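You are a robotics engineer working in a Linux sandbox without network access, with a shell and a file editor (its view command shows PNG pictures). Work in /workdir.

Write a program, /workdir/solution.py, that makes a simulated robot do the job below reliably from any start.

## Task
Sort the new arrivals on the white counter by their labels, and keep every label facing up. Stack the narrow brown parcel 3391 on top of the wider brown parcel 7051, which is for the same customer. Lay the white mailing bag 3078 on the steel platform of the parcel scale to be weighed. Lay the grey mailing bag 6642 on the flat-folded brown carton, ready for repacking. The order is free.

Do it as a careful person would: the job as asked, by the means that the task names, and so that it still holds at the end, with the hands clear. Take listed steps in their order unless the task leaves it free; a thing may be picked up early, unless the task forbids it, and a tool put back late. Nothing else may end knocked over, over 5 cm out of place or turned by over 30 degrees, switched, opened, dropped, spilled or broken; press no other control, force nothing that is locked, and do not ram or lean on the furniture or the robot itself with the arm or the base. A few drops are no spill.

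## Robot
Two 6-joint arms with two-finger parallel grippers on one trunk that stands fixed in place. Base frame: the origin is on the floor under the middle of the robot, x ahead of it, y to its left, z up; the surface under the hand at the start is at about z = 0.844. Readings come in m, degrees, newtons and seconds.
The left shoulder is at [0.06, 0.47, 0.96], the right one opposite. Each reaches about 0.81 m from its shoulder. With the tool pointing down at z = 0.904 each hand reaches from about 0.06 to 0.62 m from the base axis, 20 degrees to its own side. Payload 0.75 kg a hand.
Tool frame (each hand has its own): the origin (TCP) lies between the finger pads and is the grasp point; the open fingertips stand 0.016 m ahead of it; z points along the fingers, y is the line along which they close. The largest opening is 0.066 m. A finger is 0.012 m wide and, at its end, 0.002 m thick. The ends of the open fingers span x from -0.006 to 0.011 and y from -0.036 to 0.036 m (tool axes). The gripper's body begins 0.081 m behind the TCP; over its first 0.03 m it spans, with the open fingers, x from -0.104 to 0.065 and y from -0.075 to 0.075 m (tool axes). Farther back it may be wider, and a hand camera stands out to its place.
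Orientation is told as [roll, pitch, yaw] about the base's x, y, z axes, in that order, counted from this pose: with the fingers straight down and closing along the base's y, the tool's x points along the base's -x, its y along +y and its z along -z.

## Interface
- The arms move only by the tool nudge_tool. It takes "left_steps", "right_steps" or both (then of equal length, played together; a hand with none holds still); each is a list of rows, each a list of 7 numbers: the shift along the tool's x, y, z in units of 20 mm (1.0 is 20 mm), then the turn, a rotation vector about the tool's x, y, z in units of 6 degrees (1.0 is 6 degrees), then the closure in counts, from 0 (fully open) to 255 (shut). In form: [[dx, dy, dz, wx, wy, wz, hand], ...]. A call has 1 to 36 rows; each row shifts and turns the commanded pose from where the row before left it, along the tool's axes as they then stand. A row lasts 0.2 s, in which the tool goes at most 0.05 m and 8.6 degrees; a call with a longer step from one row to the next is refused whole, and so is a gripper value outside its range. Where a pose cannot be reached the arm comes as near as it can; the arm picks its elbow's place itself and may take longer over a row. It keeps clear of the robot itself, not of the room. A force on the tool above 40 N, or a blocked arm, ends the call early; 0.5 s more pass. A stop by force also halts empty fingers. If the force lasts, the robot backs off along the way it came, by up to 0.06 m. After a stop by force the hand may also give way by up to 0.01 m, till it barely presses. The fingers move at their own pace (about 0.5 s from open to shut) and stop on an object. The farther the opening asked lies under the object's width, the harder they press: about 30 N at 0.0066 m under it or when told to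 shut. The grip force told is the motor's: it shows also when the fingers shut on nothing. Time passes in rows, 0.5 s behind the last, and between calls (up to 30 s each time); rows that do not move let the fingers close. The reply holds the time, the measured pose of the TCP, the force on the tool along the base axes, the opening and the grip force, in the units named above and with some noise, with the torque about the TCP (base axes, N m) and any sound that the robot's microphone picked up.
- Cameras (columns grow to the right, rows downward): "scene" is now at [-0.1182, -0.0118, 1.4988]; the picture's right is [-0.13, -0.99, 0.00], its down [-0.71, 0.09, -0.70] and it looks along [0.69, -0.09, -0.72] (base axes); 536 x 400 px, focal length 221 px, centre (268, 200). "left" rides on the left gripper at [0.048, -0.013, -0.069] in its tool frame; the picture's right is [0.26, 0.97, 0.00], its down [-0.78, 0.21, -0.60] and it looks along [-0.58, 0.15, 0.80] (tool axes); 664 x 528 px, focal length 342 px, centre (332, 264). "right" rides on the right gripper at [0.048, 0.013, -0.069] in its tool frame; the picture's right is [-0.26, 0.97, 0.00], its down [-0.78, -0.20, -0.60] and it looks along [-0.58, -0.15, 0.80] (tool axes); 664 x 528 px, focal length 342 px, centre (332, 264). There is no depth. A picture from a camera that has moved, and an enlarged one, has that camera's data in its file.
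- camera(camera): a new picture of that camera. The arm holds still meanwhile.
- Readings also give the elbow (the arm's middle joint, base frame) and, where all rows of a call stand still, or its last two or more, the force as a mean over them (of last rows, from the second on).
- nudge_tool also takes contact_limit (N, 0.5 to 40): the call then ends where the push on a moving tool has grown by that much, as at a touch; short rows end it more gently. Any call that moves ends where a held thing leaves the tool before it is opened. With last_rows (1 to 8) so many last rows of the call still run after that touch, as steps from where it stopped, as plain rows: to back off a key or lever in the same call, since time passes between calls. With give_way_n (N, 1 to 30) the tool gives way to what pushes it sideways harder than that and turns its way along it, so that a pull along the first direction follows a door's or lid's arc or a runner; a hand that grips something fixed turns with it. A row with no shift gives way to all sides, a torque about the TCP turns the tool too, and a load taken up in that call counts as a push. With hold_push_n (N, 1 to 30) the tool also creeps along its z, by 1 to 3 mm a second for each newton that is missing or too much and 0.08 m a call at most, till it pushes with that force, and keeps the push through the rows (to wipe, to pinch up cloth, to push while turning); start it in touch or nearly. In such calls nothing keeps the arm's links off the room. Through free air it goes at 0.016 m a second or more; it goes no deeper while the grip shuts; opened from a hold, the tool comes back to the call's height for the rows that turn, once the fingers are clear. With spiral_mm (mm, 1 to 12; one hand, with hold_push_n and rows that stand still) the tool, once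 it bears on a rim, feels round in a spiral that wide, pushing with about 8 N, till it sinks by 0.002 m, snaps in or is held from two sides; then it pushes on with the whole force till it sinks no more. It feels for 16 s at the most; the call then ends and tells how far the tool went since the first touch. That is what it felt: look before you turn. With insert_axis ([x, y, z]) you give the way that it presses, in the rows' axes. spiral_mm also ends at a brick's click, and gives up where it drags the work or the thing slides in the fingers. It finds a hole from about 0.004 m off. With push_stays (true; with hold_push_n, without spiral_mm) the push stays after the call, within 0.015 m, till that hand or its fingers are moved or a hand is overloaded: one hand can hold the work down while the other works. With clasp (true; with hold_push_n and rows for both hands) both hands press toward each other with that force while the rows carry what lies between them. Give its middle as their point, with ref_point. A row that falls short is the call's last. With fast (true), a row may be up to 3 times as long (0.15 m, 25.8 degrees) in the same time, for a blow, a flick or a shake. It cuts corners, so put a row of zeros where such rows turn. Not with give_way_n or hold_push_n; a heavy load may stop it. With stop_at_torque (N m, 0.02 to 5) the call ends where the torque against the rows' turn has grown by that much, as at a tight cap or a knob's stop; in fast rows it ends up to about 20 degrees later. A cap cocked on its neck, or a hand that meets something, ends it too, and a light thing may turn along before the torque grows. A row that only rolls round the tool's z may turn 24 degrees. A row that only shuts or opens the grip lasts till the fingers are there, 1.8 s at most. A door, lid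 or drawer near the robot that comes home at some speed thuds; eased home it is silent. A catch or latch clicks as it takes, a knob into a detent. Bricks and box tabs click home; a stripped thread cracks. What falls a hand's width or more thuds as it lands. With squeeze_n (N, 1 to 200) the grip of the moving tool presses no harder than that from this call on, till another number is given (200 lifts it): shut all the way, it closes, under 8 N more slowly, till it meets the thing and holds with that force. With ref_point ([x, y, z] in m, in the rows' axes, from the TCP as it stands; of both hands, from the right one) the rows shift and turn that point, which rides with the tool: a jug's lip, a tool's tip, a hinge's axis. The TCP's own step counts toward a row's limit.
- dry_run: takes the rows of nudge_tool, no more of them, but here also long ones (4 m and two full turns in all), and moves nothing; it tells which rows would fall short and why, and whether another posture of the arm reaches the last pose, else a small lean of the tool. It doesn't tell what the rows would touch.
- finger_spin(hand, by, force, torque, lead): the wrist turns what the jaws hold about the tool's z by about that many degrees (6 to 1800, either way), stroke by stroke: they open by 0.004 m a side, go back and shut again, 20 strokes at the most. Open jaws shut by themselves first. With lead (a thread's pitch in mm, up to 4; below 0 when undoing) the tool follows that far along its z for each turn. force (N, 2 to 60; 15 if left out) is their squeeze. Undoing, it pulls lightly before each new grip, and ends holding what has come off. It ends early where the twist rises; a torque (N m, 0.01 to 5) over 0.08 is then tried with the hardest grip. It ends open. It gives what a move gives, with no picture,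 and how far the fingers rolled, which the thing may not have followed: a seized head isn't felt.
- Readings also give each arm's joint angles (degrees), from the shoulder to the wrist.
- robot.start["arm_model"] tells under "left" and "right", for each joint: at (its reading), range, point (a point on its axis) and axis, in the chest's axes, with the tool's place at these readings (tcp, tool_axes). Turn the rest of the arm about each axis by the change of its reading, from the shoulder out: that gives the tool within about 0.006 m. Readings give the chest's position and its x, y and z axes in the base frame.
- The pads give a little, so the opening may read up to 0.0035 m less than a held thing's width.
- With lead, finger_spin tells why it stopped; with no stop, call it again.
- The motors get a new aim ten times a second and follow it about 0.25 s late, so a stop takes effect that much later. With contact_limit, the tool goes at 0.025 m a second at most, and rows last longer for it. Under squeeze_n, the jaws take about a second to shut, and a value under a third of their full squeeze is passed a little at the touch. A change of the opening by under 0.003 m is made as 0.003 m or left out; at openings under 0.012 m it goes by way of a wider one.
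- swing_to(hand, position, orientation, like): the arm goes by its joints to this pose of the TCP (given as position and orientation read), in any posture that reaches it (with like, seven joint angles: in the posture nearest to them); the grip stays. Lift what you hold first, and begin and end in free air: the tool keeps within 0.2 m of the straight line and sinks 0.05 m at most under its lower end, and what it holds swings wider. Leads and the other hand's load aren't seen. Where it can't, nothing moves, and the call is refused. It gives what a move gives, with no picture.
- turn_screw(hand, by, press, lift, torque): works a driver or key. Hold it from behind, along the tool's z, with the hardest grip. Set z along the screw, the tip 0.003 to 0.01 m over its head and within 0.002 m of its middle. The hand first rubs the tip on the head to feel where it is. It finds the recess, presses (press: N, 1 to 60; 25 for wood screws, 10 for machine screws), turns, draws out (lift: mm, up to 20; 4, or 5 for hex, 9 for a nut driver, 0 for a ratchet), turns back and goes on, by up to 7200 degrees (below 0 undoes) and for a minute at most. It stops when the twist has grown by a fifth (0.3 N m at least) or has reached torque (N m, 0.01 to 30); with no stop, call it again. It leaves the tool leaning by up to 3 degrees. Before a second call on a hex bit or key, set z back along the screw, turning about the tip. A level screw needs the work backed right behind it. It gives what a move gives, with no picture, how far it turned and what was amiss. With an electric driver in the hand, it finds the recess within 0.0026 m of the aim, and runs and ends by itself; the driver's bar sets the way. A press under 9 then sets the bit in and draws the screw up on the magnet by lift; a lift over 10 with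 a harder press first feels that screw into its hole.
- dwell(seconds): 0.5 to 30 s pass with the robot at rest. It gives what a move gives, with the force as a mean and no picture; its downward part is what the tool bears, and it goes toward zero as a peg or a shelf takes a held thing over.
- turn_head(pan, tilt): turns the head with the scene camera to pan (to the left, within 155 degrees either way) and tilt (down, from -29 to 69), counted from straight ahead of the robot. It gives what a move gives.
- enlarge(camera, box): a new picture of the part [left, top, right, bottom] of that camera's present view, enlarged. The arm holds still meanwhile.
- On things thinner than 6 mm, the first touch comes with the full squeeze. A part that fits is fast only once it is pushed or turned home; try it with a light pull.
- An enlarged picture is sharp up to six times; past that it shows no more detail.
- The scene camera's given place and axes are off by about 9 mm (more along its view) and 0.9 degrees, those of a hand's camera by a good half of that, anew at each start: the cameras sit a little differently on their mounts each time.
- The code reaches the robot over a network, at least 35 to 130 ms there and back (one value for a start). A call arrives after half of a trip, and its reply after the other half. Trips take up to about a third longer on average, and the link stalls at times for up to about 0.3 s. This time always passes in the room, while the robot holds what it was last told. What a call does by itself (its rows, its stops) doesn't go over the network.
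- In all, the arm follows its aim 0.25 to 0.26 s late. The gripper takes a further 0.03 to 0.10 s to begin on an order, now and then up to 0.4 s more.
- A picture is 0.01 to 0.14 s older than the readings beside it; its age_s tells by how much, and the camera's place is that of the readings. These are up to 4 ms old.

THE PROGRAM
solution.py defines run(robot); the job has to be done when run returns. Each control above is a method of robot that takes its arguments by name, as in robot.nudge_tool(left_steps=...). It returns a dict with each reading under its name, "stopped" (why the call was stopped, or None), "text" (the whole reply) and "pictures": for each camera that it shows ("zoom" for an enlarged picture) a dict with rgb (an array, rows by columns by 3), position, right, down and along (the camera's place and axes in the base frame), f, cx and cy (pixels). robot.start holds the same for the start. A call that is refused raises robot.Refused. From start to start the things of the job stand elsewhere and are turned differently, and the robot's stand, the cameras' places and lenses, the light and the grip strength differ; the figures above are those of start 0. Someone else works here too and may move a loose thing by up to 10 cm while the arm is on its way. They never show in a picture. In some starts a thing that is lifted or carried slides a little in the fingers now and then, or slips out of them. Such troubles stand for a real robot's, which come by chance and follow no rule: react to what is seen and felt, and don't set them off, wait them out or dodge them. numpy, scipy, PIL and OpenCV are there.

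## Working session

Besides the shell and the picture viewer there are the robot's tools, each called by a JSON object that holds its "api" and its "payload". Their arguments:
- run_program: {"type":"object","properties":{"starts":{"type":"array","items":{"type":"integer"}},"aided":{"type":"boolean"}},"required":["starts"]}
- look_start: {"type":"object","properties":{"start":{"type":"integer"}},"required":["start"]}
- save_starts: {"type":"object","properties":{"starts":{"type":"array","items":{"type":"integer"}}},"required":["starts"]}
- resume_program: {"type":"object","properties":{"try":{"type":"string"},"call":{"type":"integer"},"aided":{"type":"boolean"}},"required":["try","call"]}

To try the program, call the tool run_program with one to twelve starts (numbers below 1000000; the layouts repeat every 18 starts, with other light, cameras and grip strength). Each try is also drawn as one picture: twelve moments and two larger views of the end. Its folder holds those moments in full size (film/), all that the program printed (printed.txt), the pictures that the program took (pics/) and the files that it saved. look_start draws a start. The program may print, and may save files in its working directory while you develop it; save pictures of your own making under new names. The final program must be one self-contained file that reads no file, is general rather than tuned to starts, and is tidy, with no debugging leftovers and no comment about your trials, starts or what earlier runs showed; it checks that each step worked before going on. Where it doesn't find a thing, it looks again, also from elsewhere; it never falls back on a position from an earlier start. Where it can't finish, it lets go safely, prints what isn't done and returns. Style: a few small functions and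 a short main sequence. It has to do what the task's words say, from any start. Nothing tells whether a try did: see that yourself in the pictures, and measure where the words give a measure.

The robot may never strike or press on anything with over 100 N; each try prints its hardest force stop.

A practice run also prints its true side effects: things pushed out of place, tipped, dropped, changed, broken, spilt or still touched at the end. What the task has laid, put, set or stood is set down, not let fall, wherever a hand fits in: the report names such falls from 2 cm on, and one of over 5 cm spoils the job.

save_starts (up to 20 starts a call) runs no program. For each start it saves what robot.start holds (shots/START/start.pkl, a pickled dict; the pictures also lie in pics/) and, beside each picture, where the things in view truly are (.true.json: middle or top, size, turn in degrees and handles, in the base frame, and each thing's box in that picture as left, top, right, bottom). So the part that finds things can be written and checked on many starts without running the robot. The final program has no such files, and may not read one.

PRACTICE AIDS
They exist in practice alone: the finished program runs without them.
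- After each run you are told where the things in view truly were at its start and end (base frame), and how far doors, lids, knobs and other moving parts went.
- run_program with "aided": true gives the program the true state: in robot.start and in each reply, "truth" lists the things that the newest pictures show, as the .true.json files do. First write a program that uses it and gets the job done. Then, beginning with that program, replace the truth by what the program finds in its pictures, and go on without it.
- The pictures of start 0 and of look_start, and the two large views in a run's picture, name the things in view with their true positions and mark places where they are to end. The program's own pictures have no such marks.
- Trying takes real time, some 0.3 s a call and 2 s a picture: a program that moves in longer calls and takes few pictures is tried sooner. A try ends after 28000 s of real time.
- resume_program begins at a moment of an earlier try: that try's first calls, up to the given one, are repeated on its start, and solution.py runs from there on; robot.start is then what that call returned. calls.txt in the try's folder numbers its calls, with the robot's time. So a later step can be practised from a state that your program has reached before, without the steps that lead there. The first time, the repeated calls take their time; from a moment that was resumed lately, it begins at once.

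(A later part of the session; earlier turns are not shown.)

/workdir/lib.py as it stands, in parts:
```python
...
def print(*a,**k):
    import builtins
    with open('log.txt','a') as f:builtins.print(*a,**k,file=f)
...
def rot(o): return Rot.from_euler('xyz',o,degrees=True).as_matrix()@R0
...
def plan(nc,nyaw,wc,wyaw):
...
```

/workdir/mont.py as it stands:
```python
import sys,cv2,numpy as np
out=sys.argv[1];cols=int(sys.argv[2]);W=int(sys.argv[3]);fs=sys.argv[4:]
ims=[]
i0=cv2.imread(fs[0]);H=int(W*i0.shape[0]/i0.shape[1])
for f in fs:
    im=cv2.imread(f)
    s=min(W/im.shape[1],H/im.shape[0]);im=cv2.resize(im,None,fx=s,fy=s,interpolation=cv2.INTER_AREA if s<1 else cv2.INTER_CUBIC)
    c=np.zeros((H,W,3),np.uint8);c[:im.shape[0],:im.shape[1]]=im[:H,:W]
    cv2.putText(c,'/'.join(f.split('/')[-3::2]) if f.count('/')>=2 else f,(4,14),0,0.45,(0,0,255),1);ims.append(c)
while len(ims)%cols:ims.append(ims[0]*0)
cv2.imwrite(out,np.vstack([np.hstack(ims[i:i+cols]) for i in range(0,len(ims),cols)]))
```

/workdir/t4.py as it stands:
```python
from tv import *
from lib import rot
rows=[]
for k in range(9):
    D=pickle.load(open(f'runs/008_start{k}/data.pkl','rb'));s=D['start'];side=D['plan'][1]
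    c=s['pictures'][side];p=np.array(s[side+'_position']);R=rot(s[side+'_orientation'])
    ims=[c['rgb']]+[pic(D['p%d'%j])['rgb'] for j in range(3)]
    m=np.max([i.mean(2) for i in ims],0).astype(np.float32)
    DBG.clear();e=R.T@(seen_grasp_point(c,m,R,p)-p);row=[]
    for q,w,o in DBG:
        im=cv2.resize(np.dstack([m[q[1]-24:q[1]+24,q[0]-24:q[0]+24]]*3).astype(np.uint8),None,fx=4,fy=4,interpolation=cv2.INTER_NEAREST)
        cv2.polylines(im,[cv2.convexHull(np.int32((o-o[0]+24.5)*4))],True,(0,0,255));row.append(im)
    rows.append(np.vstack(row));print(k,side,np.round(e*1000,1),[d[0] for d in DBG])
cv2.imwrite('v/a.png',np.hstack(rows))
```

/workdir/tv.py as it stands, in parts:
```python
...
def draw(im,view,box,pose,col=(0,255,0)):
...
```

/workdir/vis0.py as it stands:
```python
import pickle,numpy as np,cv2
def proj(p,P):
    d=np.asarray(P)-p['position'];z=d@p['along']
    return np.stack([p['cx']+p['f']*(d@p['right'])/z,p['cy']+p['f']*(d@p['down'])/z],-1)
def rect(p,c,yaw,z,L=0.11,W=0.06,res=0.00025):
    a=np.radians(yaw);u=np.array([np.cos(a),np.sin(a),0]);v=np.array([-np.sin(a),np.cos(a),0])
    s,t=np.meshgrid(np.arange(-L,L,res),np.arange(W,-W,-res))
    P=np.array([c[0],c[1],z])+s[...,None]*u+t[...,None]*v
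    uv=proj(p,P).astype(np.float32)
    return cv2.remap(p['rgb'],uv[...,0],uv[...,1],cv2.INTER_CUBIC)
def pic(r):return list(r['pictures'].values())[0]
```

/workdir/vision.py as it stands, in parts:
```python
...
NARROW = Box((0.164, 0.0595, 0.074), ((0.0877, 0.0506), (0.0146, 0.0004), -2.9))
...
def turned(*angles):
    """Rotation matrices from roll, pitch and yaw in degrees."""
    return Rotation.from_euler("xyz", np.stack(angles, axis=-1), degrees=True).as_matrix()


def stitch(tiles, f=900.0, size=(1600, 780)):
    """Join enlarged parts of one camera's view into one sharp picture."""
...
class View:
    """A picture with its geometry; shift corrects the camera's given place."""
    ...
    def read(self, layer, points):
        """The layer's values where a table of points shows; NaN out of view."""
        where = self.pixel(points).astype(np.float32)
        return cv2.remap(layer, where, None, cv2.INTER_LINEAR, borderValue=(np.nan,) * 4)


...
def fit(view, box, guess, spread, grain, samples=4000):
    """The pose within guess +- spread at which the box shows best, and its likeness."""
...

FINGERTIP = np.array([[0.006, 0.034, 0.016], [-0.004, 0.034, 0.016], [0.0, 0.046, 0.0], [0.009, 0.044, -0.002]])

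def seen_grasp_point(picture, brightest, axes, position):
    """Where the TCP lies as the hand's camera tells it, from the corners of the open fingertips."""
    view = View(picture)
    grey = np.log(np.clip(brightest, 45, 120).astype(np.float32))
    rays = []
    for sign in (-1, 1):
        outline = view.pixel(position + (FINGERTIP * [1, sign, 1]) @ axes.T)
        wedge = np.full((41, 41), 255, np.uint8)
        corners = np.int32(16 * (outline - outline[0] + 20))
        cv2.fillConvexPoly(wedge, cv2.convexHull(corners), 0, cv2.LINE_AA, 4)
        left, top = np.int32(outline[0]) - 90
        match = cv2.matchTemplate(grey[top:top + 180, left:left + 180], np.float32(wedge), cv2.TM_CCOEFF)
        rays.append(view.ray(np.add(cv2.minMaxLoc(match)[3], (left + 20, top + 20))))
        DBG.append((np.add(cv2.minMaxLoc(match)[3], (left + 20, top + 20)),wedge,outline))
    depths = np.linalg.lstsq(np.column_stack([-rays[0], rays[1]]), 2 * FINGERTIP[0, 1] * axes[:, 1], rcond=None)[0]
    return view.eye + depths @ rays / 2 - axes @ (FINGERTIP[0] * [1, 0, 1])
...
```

View /workdir/v/a.png

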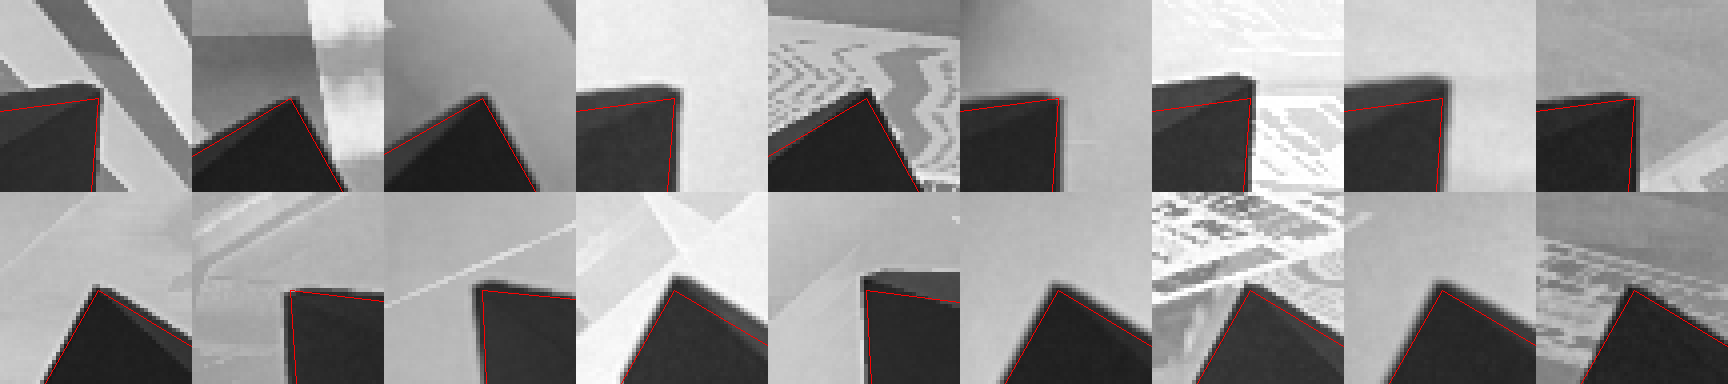

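```bash
cd /workdir && sed -i 's/np.log(np.clip(brightest, 45, 120).astype(np.float32))/np.clip(brightest, 70, 140).astype(np.float32)/; s/\[0.009, 0.044, -0.002\]/[0.0108, 0.0395, -0.0027]/' vision.py && python3 t4.py && cat > t3.py <<'E'
from tv import *
from lib import rot,hv
for k in range(9):
    D=pickle.load(open(f'runs/008_start{k}/data.pkl','rb'));s=D['start'];side=D['plan'][1]
    c=s['pictures'][side];p=np.array(s[side+'_position']);R=rot(s[side+'_orientation'])
    ims=[c['rgb']]+[pic(D['p%d'%j])['rgb'] for j in range(3)]
    m=np.max([i.mean(2) for i in ims],0).astype(np.float32)
    e=R.T@(seen_grasp_point(c,m,R,p)-p)
    print(k,side,D['plan'][3],np.round(e*1000,1))
    for j in range(3):
        T=D['scene']['truth'];o=min([o for o in T if o['name']=='parcel'],key=lambda o:o['size'][0])
        c=pic(D['p%d'%j]);Rt=np.array([c['right'],c['down'],c['along']]).T@np.array([s['pictures'][side][a] for a in('right','down','along')])@R
        v=View(c,-Rt@e);g=[*o['centre'][:2],0.919,0,0,o['yaw']+90];t=time.time()
        for sp in([.03,.03,.02,7,7,10],[.025,.025,.015,8,8,9]):
            q,sc=fit(v,NARROW,g,sp,[0.0008,0.0005,0.0004][j],20000)
            H=turned(0.,0.,float(D['plan'][2]));sg=np.sign(H[:,0]@turned(*q[3:])[:,0])
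            gp=q[:3]-0.018*sg*turned(*q[3:])[:,0];g0=np.array(g[:3])-0.018*H[:,0]
            print('    ',np.round(H.T@(gp-g0)*1000,1),np.round((q-g)[3:],1),round(sc,2),end='')
        print()
        im=c['rgb'][...,::-1].copy();draw(im,v,NARROW,q);cv2.imwrite(f'v/h{k}_{j}.png',im)
E
python3 t3.py; python3 mont.py v/m.png 3 600 v/h0_2.png v/h2_2.png v/h3_2.png v/h4_2.png v/h7_2.png v/h1_2.png
```

```text
0 left [-4.1 -0.3  3. ] [array([215, 186]), array([442, 242])]
1 right [3.8 0.6 0.8] [array([207, 222]), array([451, 160])]
2 right [-9.7 -5.8 17.1] [array([218, 235]), array([426, 184])]
3 left [-1.4 -3.9  5.1] [array([205, 171]), array([433, 229])]
4 right [4.3 2.7 4.3] [array([217, 213]), array([456, 152])]
5 left [ 1.4 -4.1 -2. ] [array([193, 171]), array([441, 233])]
6 left [-4.6 -2.5  7.2] [array([211, 180]), array([431, 235])]
7 left [-0.2  1.8  9.2] [array([229, 168]), array([449, 220])]
8 left [-2.6 -5.9  6.7] [array([197, 172]), array([423, 227])]
0 left 45 [-4.1 -0.3  3. ]
     [ -1.  -11.   11.7] [-3.6  2.6  7.9] 0.19     [15.5 -7.1 -8.4] [-2.2 -0.9  7.9] 0.18
     [-0.2 -4.   2.2] [-1.6 -1.2  4.8] 0.41     [-0.3 -3.4  3.8] [-7.1  0.5  5.2] 0.42
     [ 0.2 -0.2  1.7] [-4.9 -4.   4.2] 0.47     [ 0.3 -0.1  1.6] [-5.  -4.1  4.2] 0.47
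1 right 50 [3.8 0.6 0.8]
     [ 28.   -8.5 -11. ] [6.9 4.2 4.4] 0.13     [ 26.9  -9.6 -10.3] [7.8 3.9 5.2] 0.13
     [-0.5  1.5  6.5] [4.4 1.5 0.6] 0.44     [4.  2.4 8.8] [3.2 3.8 0.1] 0.43
     [-1.2  3.1  5.1] [-0.1 -0.4 -0.3] 0.49     [-1.2  3.1  5.1] [-0.2 -0.4 -0.2] 0.49
2 right 25 [-9.7 -5.8 17.1]
     [-4.5  9.3  5.5] [-4.9 -5.5 -2.4] 0.44     [-5.   9.5  5.9] [-4.8 -5.6 -2.5] 0.44
     [-2.3  1.8  3.4] [-3.8 -4.6 -3.2] 0.52     [-2.4  1.8  3.1] [-3.5 -4.3 -3.1] 0.52
     [-3.9 -2.3  3.2] [-7.  -2.2 -3.7] 0.61     [-3.9 -2.3  3.3] [-6.9 -2.2 -3.7] 0.61
3 left 40 [-1.4 -3.9  5.1]
     [28.6 12.5 -3.6] [-4.9 -0.3 -0.4] 0.28     [25.2 10.2  4.8] [-6.7 -6.1  1.1] 0.26
     [13.6  5.9 11.6] [-3.3 -3.   2.1] 0.45     [13.3  5.6 11.3] [-5.4 -1.3  1.5] 0.45
     [ 4.7  4.1 10.2] [-6.2  3.4  2.6] 0.44     [ 5.   4.1 10.1] [-6.1  3.5  2.2] 0.43
4 right 30 [4.3 2.7 4.3]
     [9.9 1.6 2. ] [ 1.3 -2.5  0.3] 0.41     [9.7 1.6 2.3] [ 1.  -2.5  0.4] 0.41
     [5.3 1.4 1.5] [-0.6 -2.2  0.3] 0.54     [5.1 1.4 1.7] [-0.7 -2.2  0.4] 0.54
     [4.1 1.4 1.5] [-0.1 -1.1  0.9] 0.6     [4.1 1.4 1.5] [-0.1 -1.1  0.9] 0.6
5 left 35 [ 1.4 -4.1 -2. ]
     [5.9 8.2 2. ] [-1.7 -4.3 -0.3] 0.36     [6.  8.7 1.3] [-0.6 -3.9 -0.7] 0.36
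     [9.  6.3 1.3] [-2.8 -3.1  0.9] 0.58     [8.7 6.4 1.6] [-2.6 -3.2  0.8] 0.58
     [-14.5  -9.9  15.1] [ 7.  -7.   6.2] 0.2     [-14.6  -9.9  15.5] [ 7.9 -8.   6.4] 0.21
6 left 40 [-4.6 -2.5  7.2]
     [ 3.3 14.9 -2. ] [-1.2 -5.7 -1.4] 0.31     [ 3.7 14.9 -2.6] [-1.4 -5.6 -1.4] 0.31
     [ 5.3 12.9 -2.8] [-5.  -4.2  0.1] 0.54     [ 5.3 12.9 -2.9] [-5.5 -4.1  0.1] 0.54
     [ 5.  11.2 -2.2] [-4.5 -2.4  0.3] 0.59     [ 4.8 11.2 -2.1] [-4.5 -2.4  0.3] 0.59
7 left 50 [-0.2  1.8  9.2]
     [ 17.5  22.6 -21.7] [-3.5 -5.8  7.6] 0.06     [-12.3  21.1  12.6] [-4.9  0.6  6.5] 0.06
     [ 0.4  2.6 -5.7] [-3.6  6.9  5.7] 0.37     [-3.4  2.7 -6.5] [-3.7  5.1  5.4] 0.36
     [-2.4  9.4 -7.1] [-5.3  3.1  5.2] 0.5     [-1.8  9.3 -7.3] [-5.1  3.1  5.3] 0.5
8 left 50 [-2.6 -5.9  6.7]
     [ 4.   3.6 -0.8] [-3.7 -3.   1.3] 0.13     [ 3.8  4.4 -2.6] [-3.3 -1.8  0.9] 0.13
     [ 5.6  1.6 -1.8] [-4.2 -2.5  0.1] 0.43     [ 5.6  1.7 -1.7] [-4.2 -2.6  0.1] 0.43
     [ 5.6 -0.  -1.1] [-2.2 -1.4 -0.2] 0.53     [ 3.8 -0.2 -0.5] [-1.6 -1.8  0.6] 0.53
```

View /workdir/v/m.png

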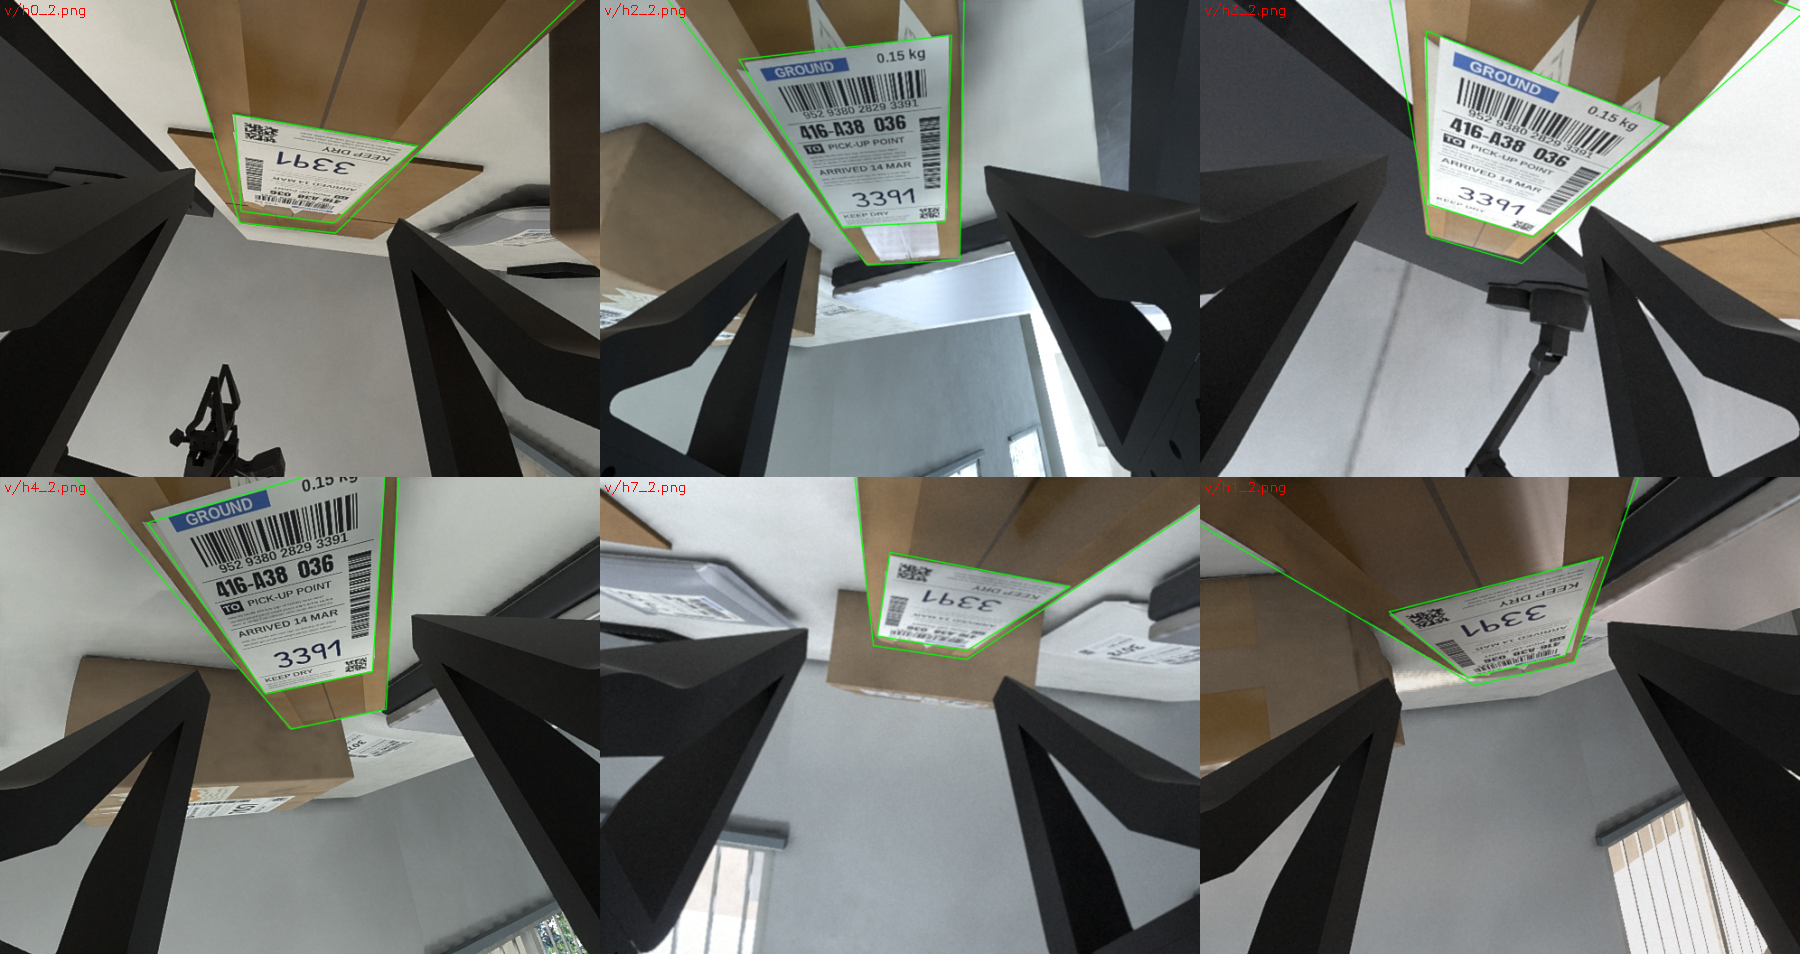

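```bash
cd /workdir && cat > t5.py <<'E'
from tv import *
def plan_grid(z,res=0.002):
    x,y=np.meshgrid(np.arange(0.9,0.15,-res),np.arange(0.7,-0.7,-res),indexing='ij')
    return np.dstack([x,y,np.full_like(x,z)])
out=[]
for k in range(9):
    D=pickle.load(open(f'runs/008_start{k}/data.pkl','rb'))
    s=stitch([pic(D['tile%d'%i]) for i in range(6)]);v=View(s)
    paper=cv2.morphologyEx(v.grey,cv2.MORPH_CLOSE,np.ones((19,19)))
    ink=np.clip((1-v.grey/paper-0.12)/0.15,0,1)*(np.nan_to_num(v.warmth,nan=1)<0.17)
    G=plan_grid(0.87);m=np.nan_to_num(v.read(ink.astype(np.float32),G))
    d=cv2.GaussianBlur(m,(0,0),6)
    out.append(np.hstack([np.uint8(m*255),np.uint8(np.clip(d*400,0,255))])[30:330])
cv2.imwrite('v/a.png',np.vstack(out[:5]))
E
python3 t5.py
```

```text
(no output)
```

View /workdir/v/a.png

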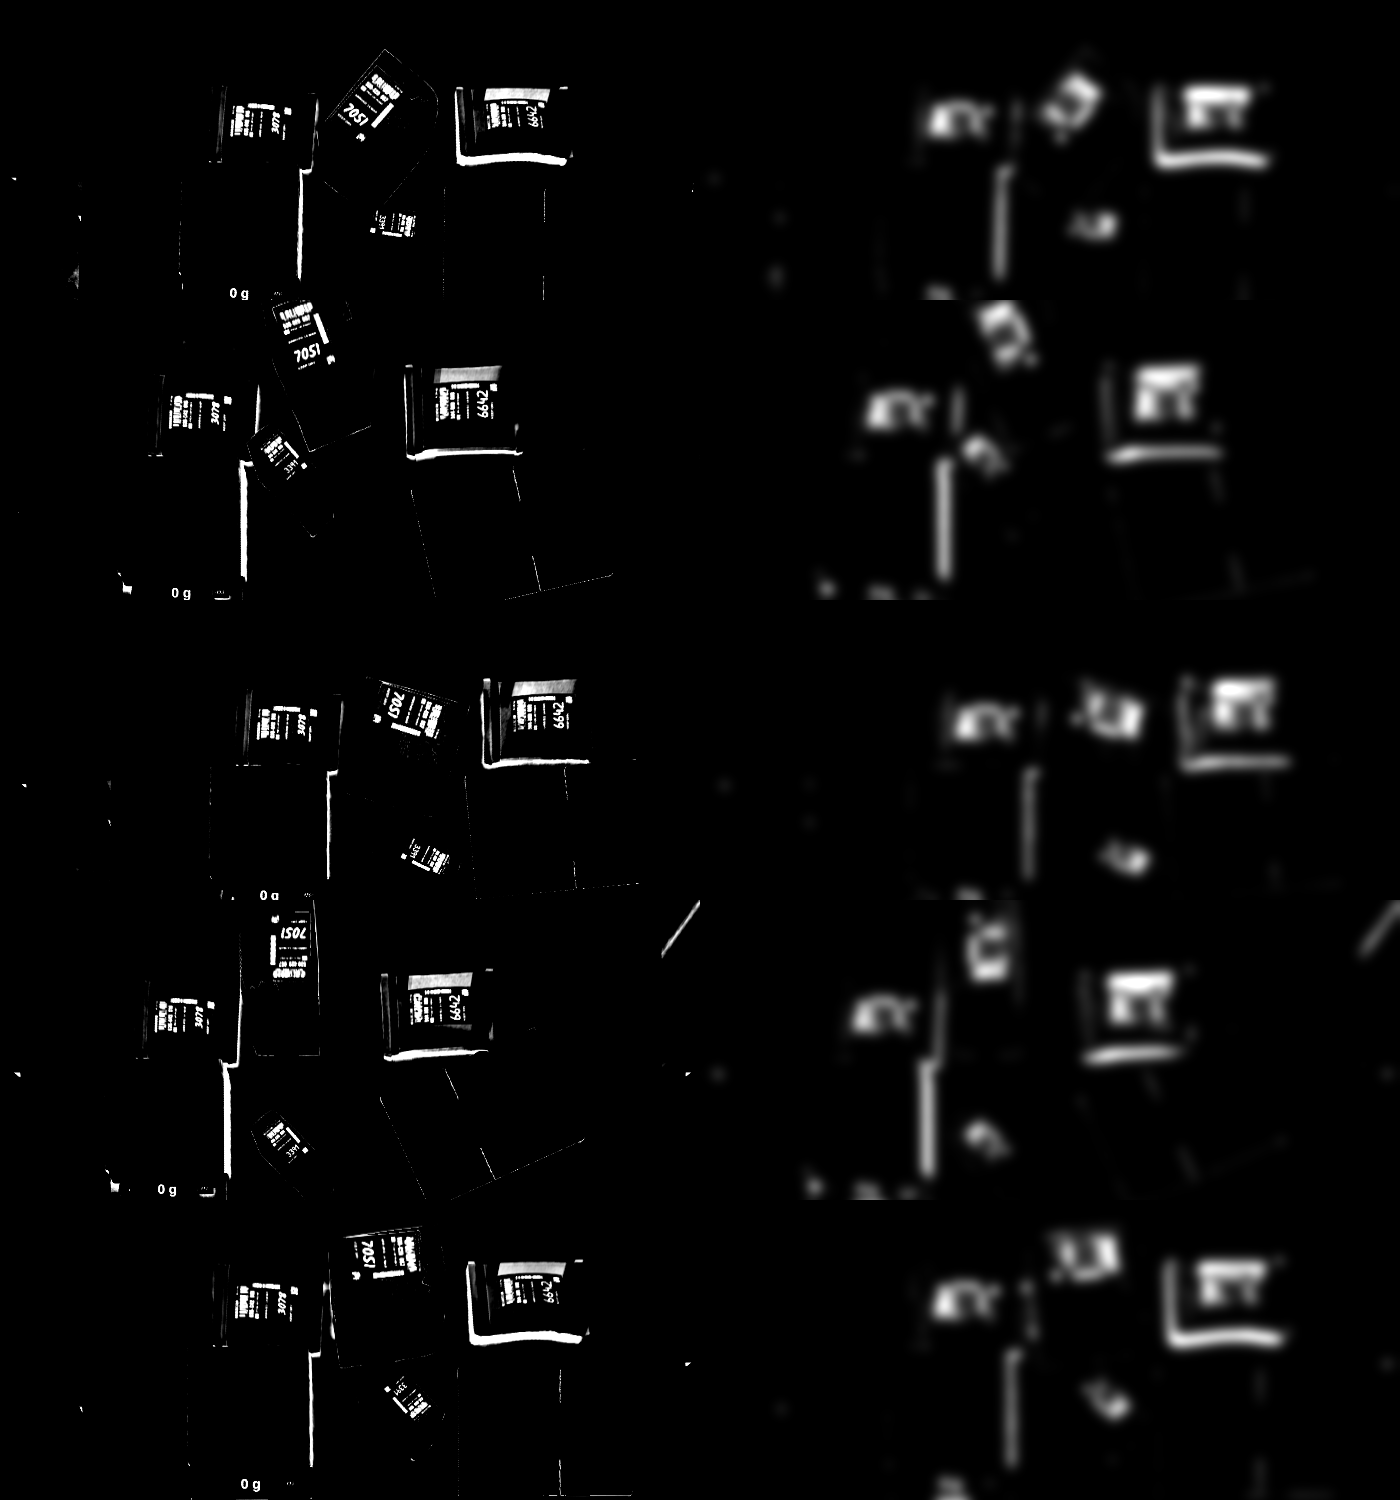

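```bash
cd /workdir && cat > t5.py <<'E'
from tv import *
def plan_grid(z,res=0.002):
    x,y=np.meshgrid(np.arange(0.9,0.15,-res),np.arange(0.7,-0.7,-res),indexing='ij')
    return np.dstack([x,y,np.full_like(x,z)])
out=[]
for k in range(9):
    D=pickle.load(open(f'runs/008_start{k}/data.pkl','rb'))
    s=stitch([pic(D['tile%d'%i]) for i in range(6)]);v=View(s)
    paper=cv2.morphologyEx(v.grey,cv2.MORPH_CLOSE,np.ones((9,9)))
    t=np.sqrt(np.maximum(cv2.cornerMinEigenVal(np.log(v.grey),7),0))
    ink=np.clip((t-0.008)/0.01,0,1)*(np.nan_to_num(v.warmth,nan=1)<0.17)
    G=plan_grid(0.87);m=np.nan_to_num(v.read(ink.astype(np.float32),G))
    out.append(np.uint8(m*255)[30:360,80:620])
cv2.imwrite('v/a.png',np.vstack([np.hstack(out[i:i+3]) for i in(0,3,6)]))
E
python3 t5.py
```

```text
(no output)
```

View /workdir/v/a.png

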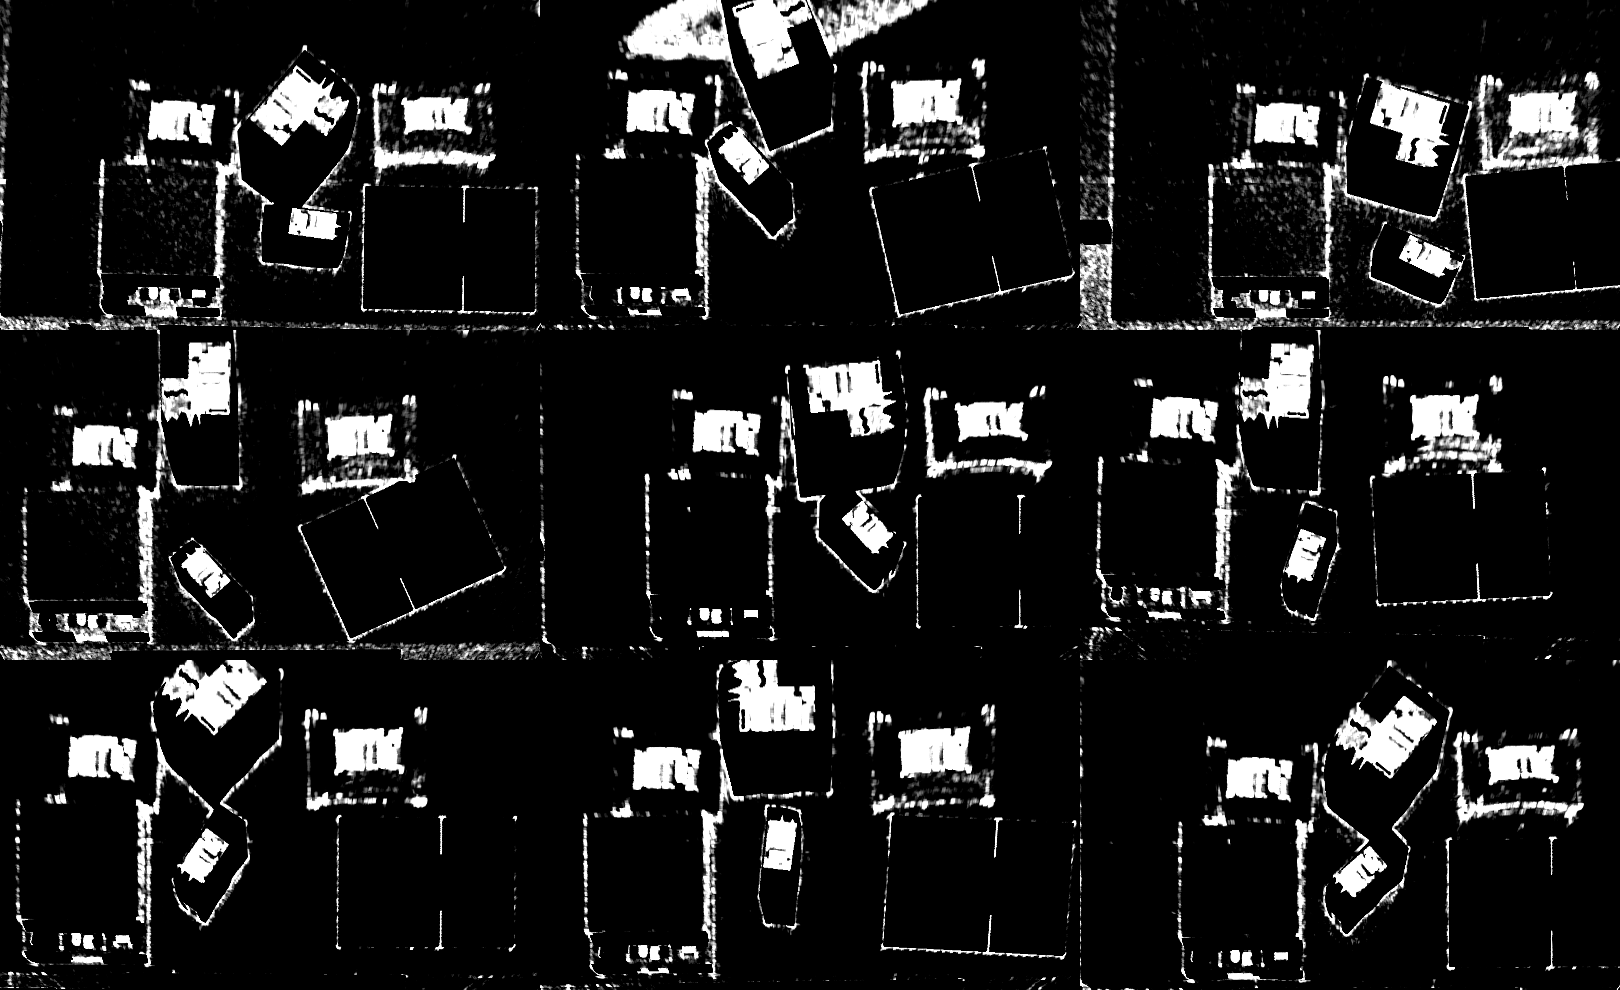

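```bash
cd /workdir && cat > t5.py <<'E'
from tv import *
def disc(n):return cv2.getStructuringElement(cv2.MORPH_ELLIPSE,(n,n))
def labels(view,z=0.87):
    x,y=np.mgrid[0.9:0.15:-0.002,0.7:-0.7:-0.002];plan=np.dstack([x,y,np.full_like(x,z)])
    texture=cv2.cornerMinEigenVal(np.log(view.grey),7)
    ink=view.grey<0.7*cv2.morphologyEx(view.grey,cv2.MORPH_CLOSE,disc(9))
    printed=(texture>0.02**2)&(cv2.dilate(np.uint8(ink),disc(11))>0)
    printed=np.uint8(view.read(np.float32(printed),plan)>0.5)
    printed=cv2.morphologyEx(cv2.morphologyEx(printed,cv2.MORPH_CLOSE,disc(9)),cv2.MORPH_OPEN,disc(15))
    grey,warmth=view.read(view.grey,plan),view.read(view.warmth,plan)
    n,blobs=cv2.connectedComponents(printed);out=[]
    for i in range(1,n):
        b=np.uint8(blobs==i);ring=(cv2.dilate(b,disc(31))>cv2.dilate(b,disc(13)))
        (cx,cy),(l,w),a=cv2.minAreaRect(np.float32(plan[b>0][:,:2]))
        if l<w:l,w,a=w,l,a+90
        out.append((np.array([cx,cy]),l,w,a,b.sum()*4e-6,np.nanmedian(grey[ring])/np.nanpercentile(grey[b>0],85),np.nanmean(warmth[ring]>0.17),np.isnan(warmth[ring]).mean()))
    return out,printed
if __name__=='__main__':
  out=[]
  for k in range(9):
    D=pickle.load(open(f'runs/008_start{k}/data.pkl','rb'))
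    s=stitch([pic(D['tile%d'%i]) for i in range(6)]);v=View(s)
    L,m=labels(v);B=[o for o in D['scene']['truth'] if o['name']=='mailing bag']
    n=min([o for o in D['scene']['truth'] if o['name']=='parcel'],key=lambda o:o['size'][0]);p,_=fit(v,NARROW,[*n['centre'][:2],0.919,0,0,n['yaw']+90],[.05,.05,0,0,0,5],.0015)
    print(k)
    for l in L:
        o=min(B,key=lambda o:np.linalg.norm(o['centre'][:2]-l[0]));e=l[0]-o['centre'][:2]-(p[:2]-n['centre'][:2])
        print('   ',np.round(l[0],3),np.round(l[1:],3).tolist(),np.round(e*1000) if np.linalg.norm(e)<0.06 else '')
    out.append(np.uint8(m*255)[30:360,80:620])
  cv2.imwrite('v/a.png',np.vstack([np.hstack(out[i:i+3]) for i in(0,3,6)]))
E
python3 t5.py 2>/dev/null
```

```text
0
    [ 0.638 -0.046] [0.122, 0.084, 139.086, 0.008, 0.803, 0.459, 0.0] 
    [ 0.619 -0.324] [0.115, 0.059, 106.504, 0.005, 0.681, 0.0, 0.0] [-8. 10.]
    [0.601 0.179] [0.126, 0.074, 90.0, 0.008, 0.933, 0.0, 0.0] [ -9. -15.]
    [0.513 0.69 ] [0.03, 0.02, 180.0, 0.001, 1.82, 0.0, 0.205] 
    [ 0.392 -0.089] [0.089, 0.054, 81.87, 0.004, 0.498, 0.707, 0.0] 
1
    [0.819 0.105] [0.085, 0.072, 107.103, 0.005, 0.679, 0.567, 0.0] 
    [0.737 0.074] [0.084, 0.052, 116.565, 0.003, 0.633, 0.572, 0.0] 
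    [ 0.639 -0.229] [0.125, 0.081, 92.045, 0.009, 0.654, 0.0, 0.0] [2. 1.]
    [0.619 0.301] [0.128, 0.081, 85.601, 0.008, 0.947, 0.0, 0.0] [-4. -0.]
    [0.53  0.136] [0.091, 0.057, 45.0, 0.004, 0.555, 0.576, 0.0] 
2
    [ 0.613 -0.122] [0.142, 0.094, 73.74, 0.011, 0.658, 0.564, 0.0] 
    [ 0.617 -0.382] [0.12, 0.074, 90.0, 0.008, 0.661, 0.0, 0.0] [-10.  10.]
    [0.596 0.126] [0.124, 0.076, 90.0, 0.008, 0.924, 0.0, 0.0] [-17. -12.]
    [ 0.327 -0.151] [0.086, 0.055, 68.963, 0.004, 0.582, 0.619, 0.0] 
3
    [0.776 0.123] [0.074, 0.044, 90.0, 0.003, 0.721, 0.441, 0.0] 
    [0.703 0.124] [0.076, 0.054, 90.0, 0.004, 0.745, 0.447, 0.0] 
    [ 0.629 -0.171] [0.11, 0.074, 90.0, 0.007, 0.67, 0.0, 0.0] [-10.  22.]
    [0.61  0.332] [0.123, 0.079, 86.186, 0.007, 0.936, 0.0, 0.0] [-14.  -6.]
    [0.373 0.152] [0.034, 0.03, 135.0, 0.001, 0.714, 0.496, 0.0] 
4
    [ 0.727 -0.086] [0.13, 0.092, 99.462, 0.01, 0.861, 0.407, 0.0] 
    [ 0.668 -0.396] [0.044, 0.04, 180.0, 0.001, 0.674, 0.0, 0.0] [ 11. -33.]
    [ 0.661 -0.322] [0.05, 0.048, 180.0, 0.002, 0.701, 0.0, 0.0] [ 4. 41.]
    [0.64  0.174] [0.116, 0.08, 90.0, 0.008, 0.945, 0.0, 0.0] [0. 8.]
    [ 0.44  -0.112] [0.088, 0.048, 51.34, 0.003, 0.58, 0.688, 0.0] 
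5
    [0.773 0.121] [0.078, 0.046, 90.0, 0.003, 0.665, 0.483, 0.0] 
    [0.695 0.126] [0.079, 0.054, 85.03, 0.004, 0.68, 0.533, 0.0] 
    [ 0.67  -0.182] [0.112, 0.08, 90.0, 0.007, 0.672, 0.0, 0.0] [-13.   5.]
    [0.67  0.333] [0.132, 0.074, 92.793, 0.007, 0.925, 0.0, 0.0] [  0. -10.]
6
    [0.802 0.072] [0.087, 0.047, 60.751, 0.003, 0.754, 0.448, 0.0] 
    [0.744 0.124] [0.088, 0.065, 45.0, 0.004, 0.691, 0.552, 0.0] 
    [ 0.662 -0.189] [0.114, 0.08, 90.0, 0.007, 0.666, 0.0, 0.0] [-0.  4.]
    [0.65  0.339] [0.126, 0.08, 90.0, 0.007, 0.937, 0.0, 0.0] [2. 1.]
    [0.424 0.148] [0.041, 0.034, 45.0, 0.001, 0.675, 0.549, 0.0] 
7
    [0.745 0.075] [0.142, 0.094, 90.0, 0.012, 0.622, 0.857, 0.0] 
    [ 0.66  -0.247] [0.132, 0.086, 93.18, 0.01, 0.662, 0.0, 0.0] [15. -5.]
    [0.626 0.288] [0.128, 0.08, 90.0, 0.009, 0.941, 0.0, 0.0] [-5. -1.]
    [0.475 0.06 ] [0.094, 0.056, 0.0, 0.004, 0.745, 0.4, 0.0] 
8
    [ 0.715 -0.113] [0.083, 0.045, 60.255, 0.003, 0.639, 0.538, 0.0] 
    [ 0.653 -0.063] [0.082, 0.059, 49.899, 0.004, 0.715, 0.555, 0.0] 
    [ 0.634 -0.304] [0.056, 0.048, 0.0, 0.002, 0.683, 0.0, 0.0] [ 2. 40.]
    [ 0.646 -0.379] [0.034, 0.032, 90.0, 0.001, 0.667, 0.0, 0.0] [ 14. -35.]
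    [0.606 0.191] [0.111, 0.079, 85.601, 0.006, 0.953, 0.0, 0.0] [-9.  5.]
    [0.397 0.001] [0.043, 0.032, 38.66, 0.001, 0.663, 0.517, 0.0] 
```

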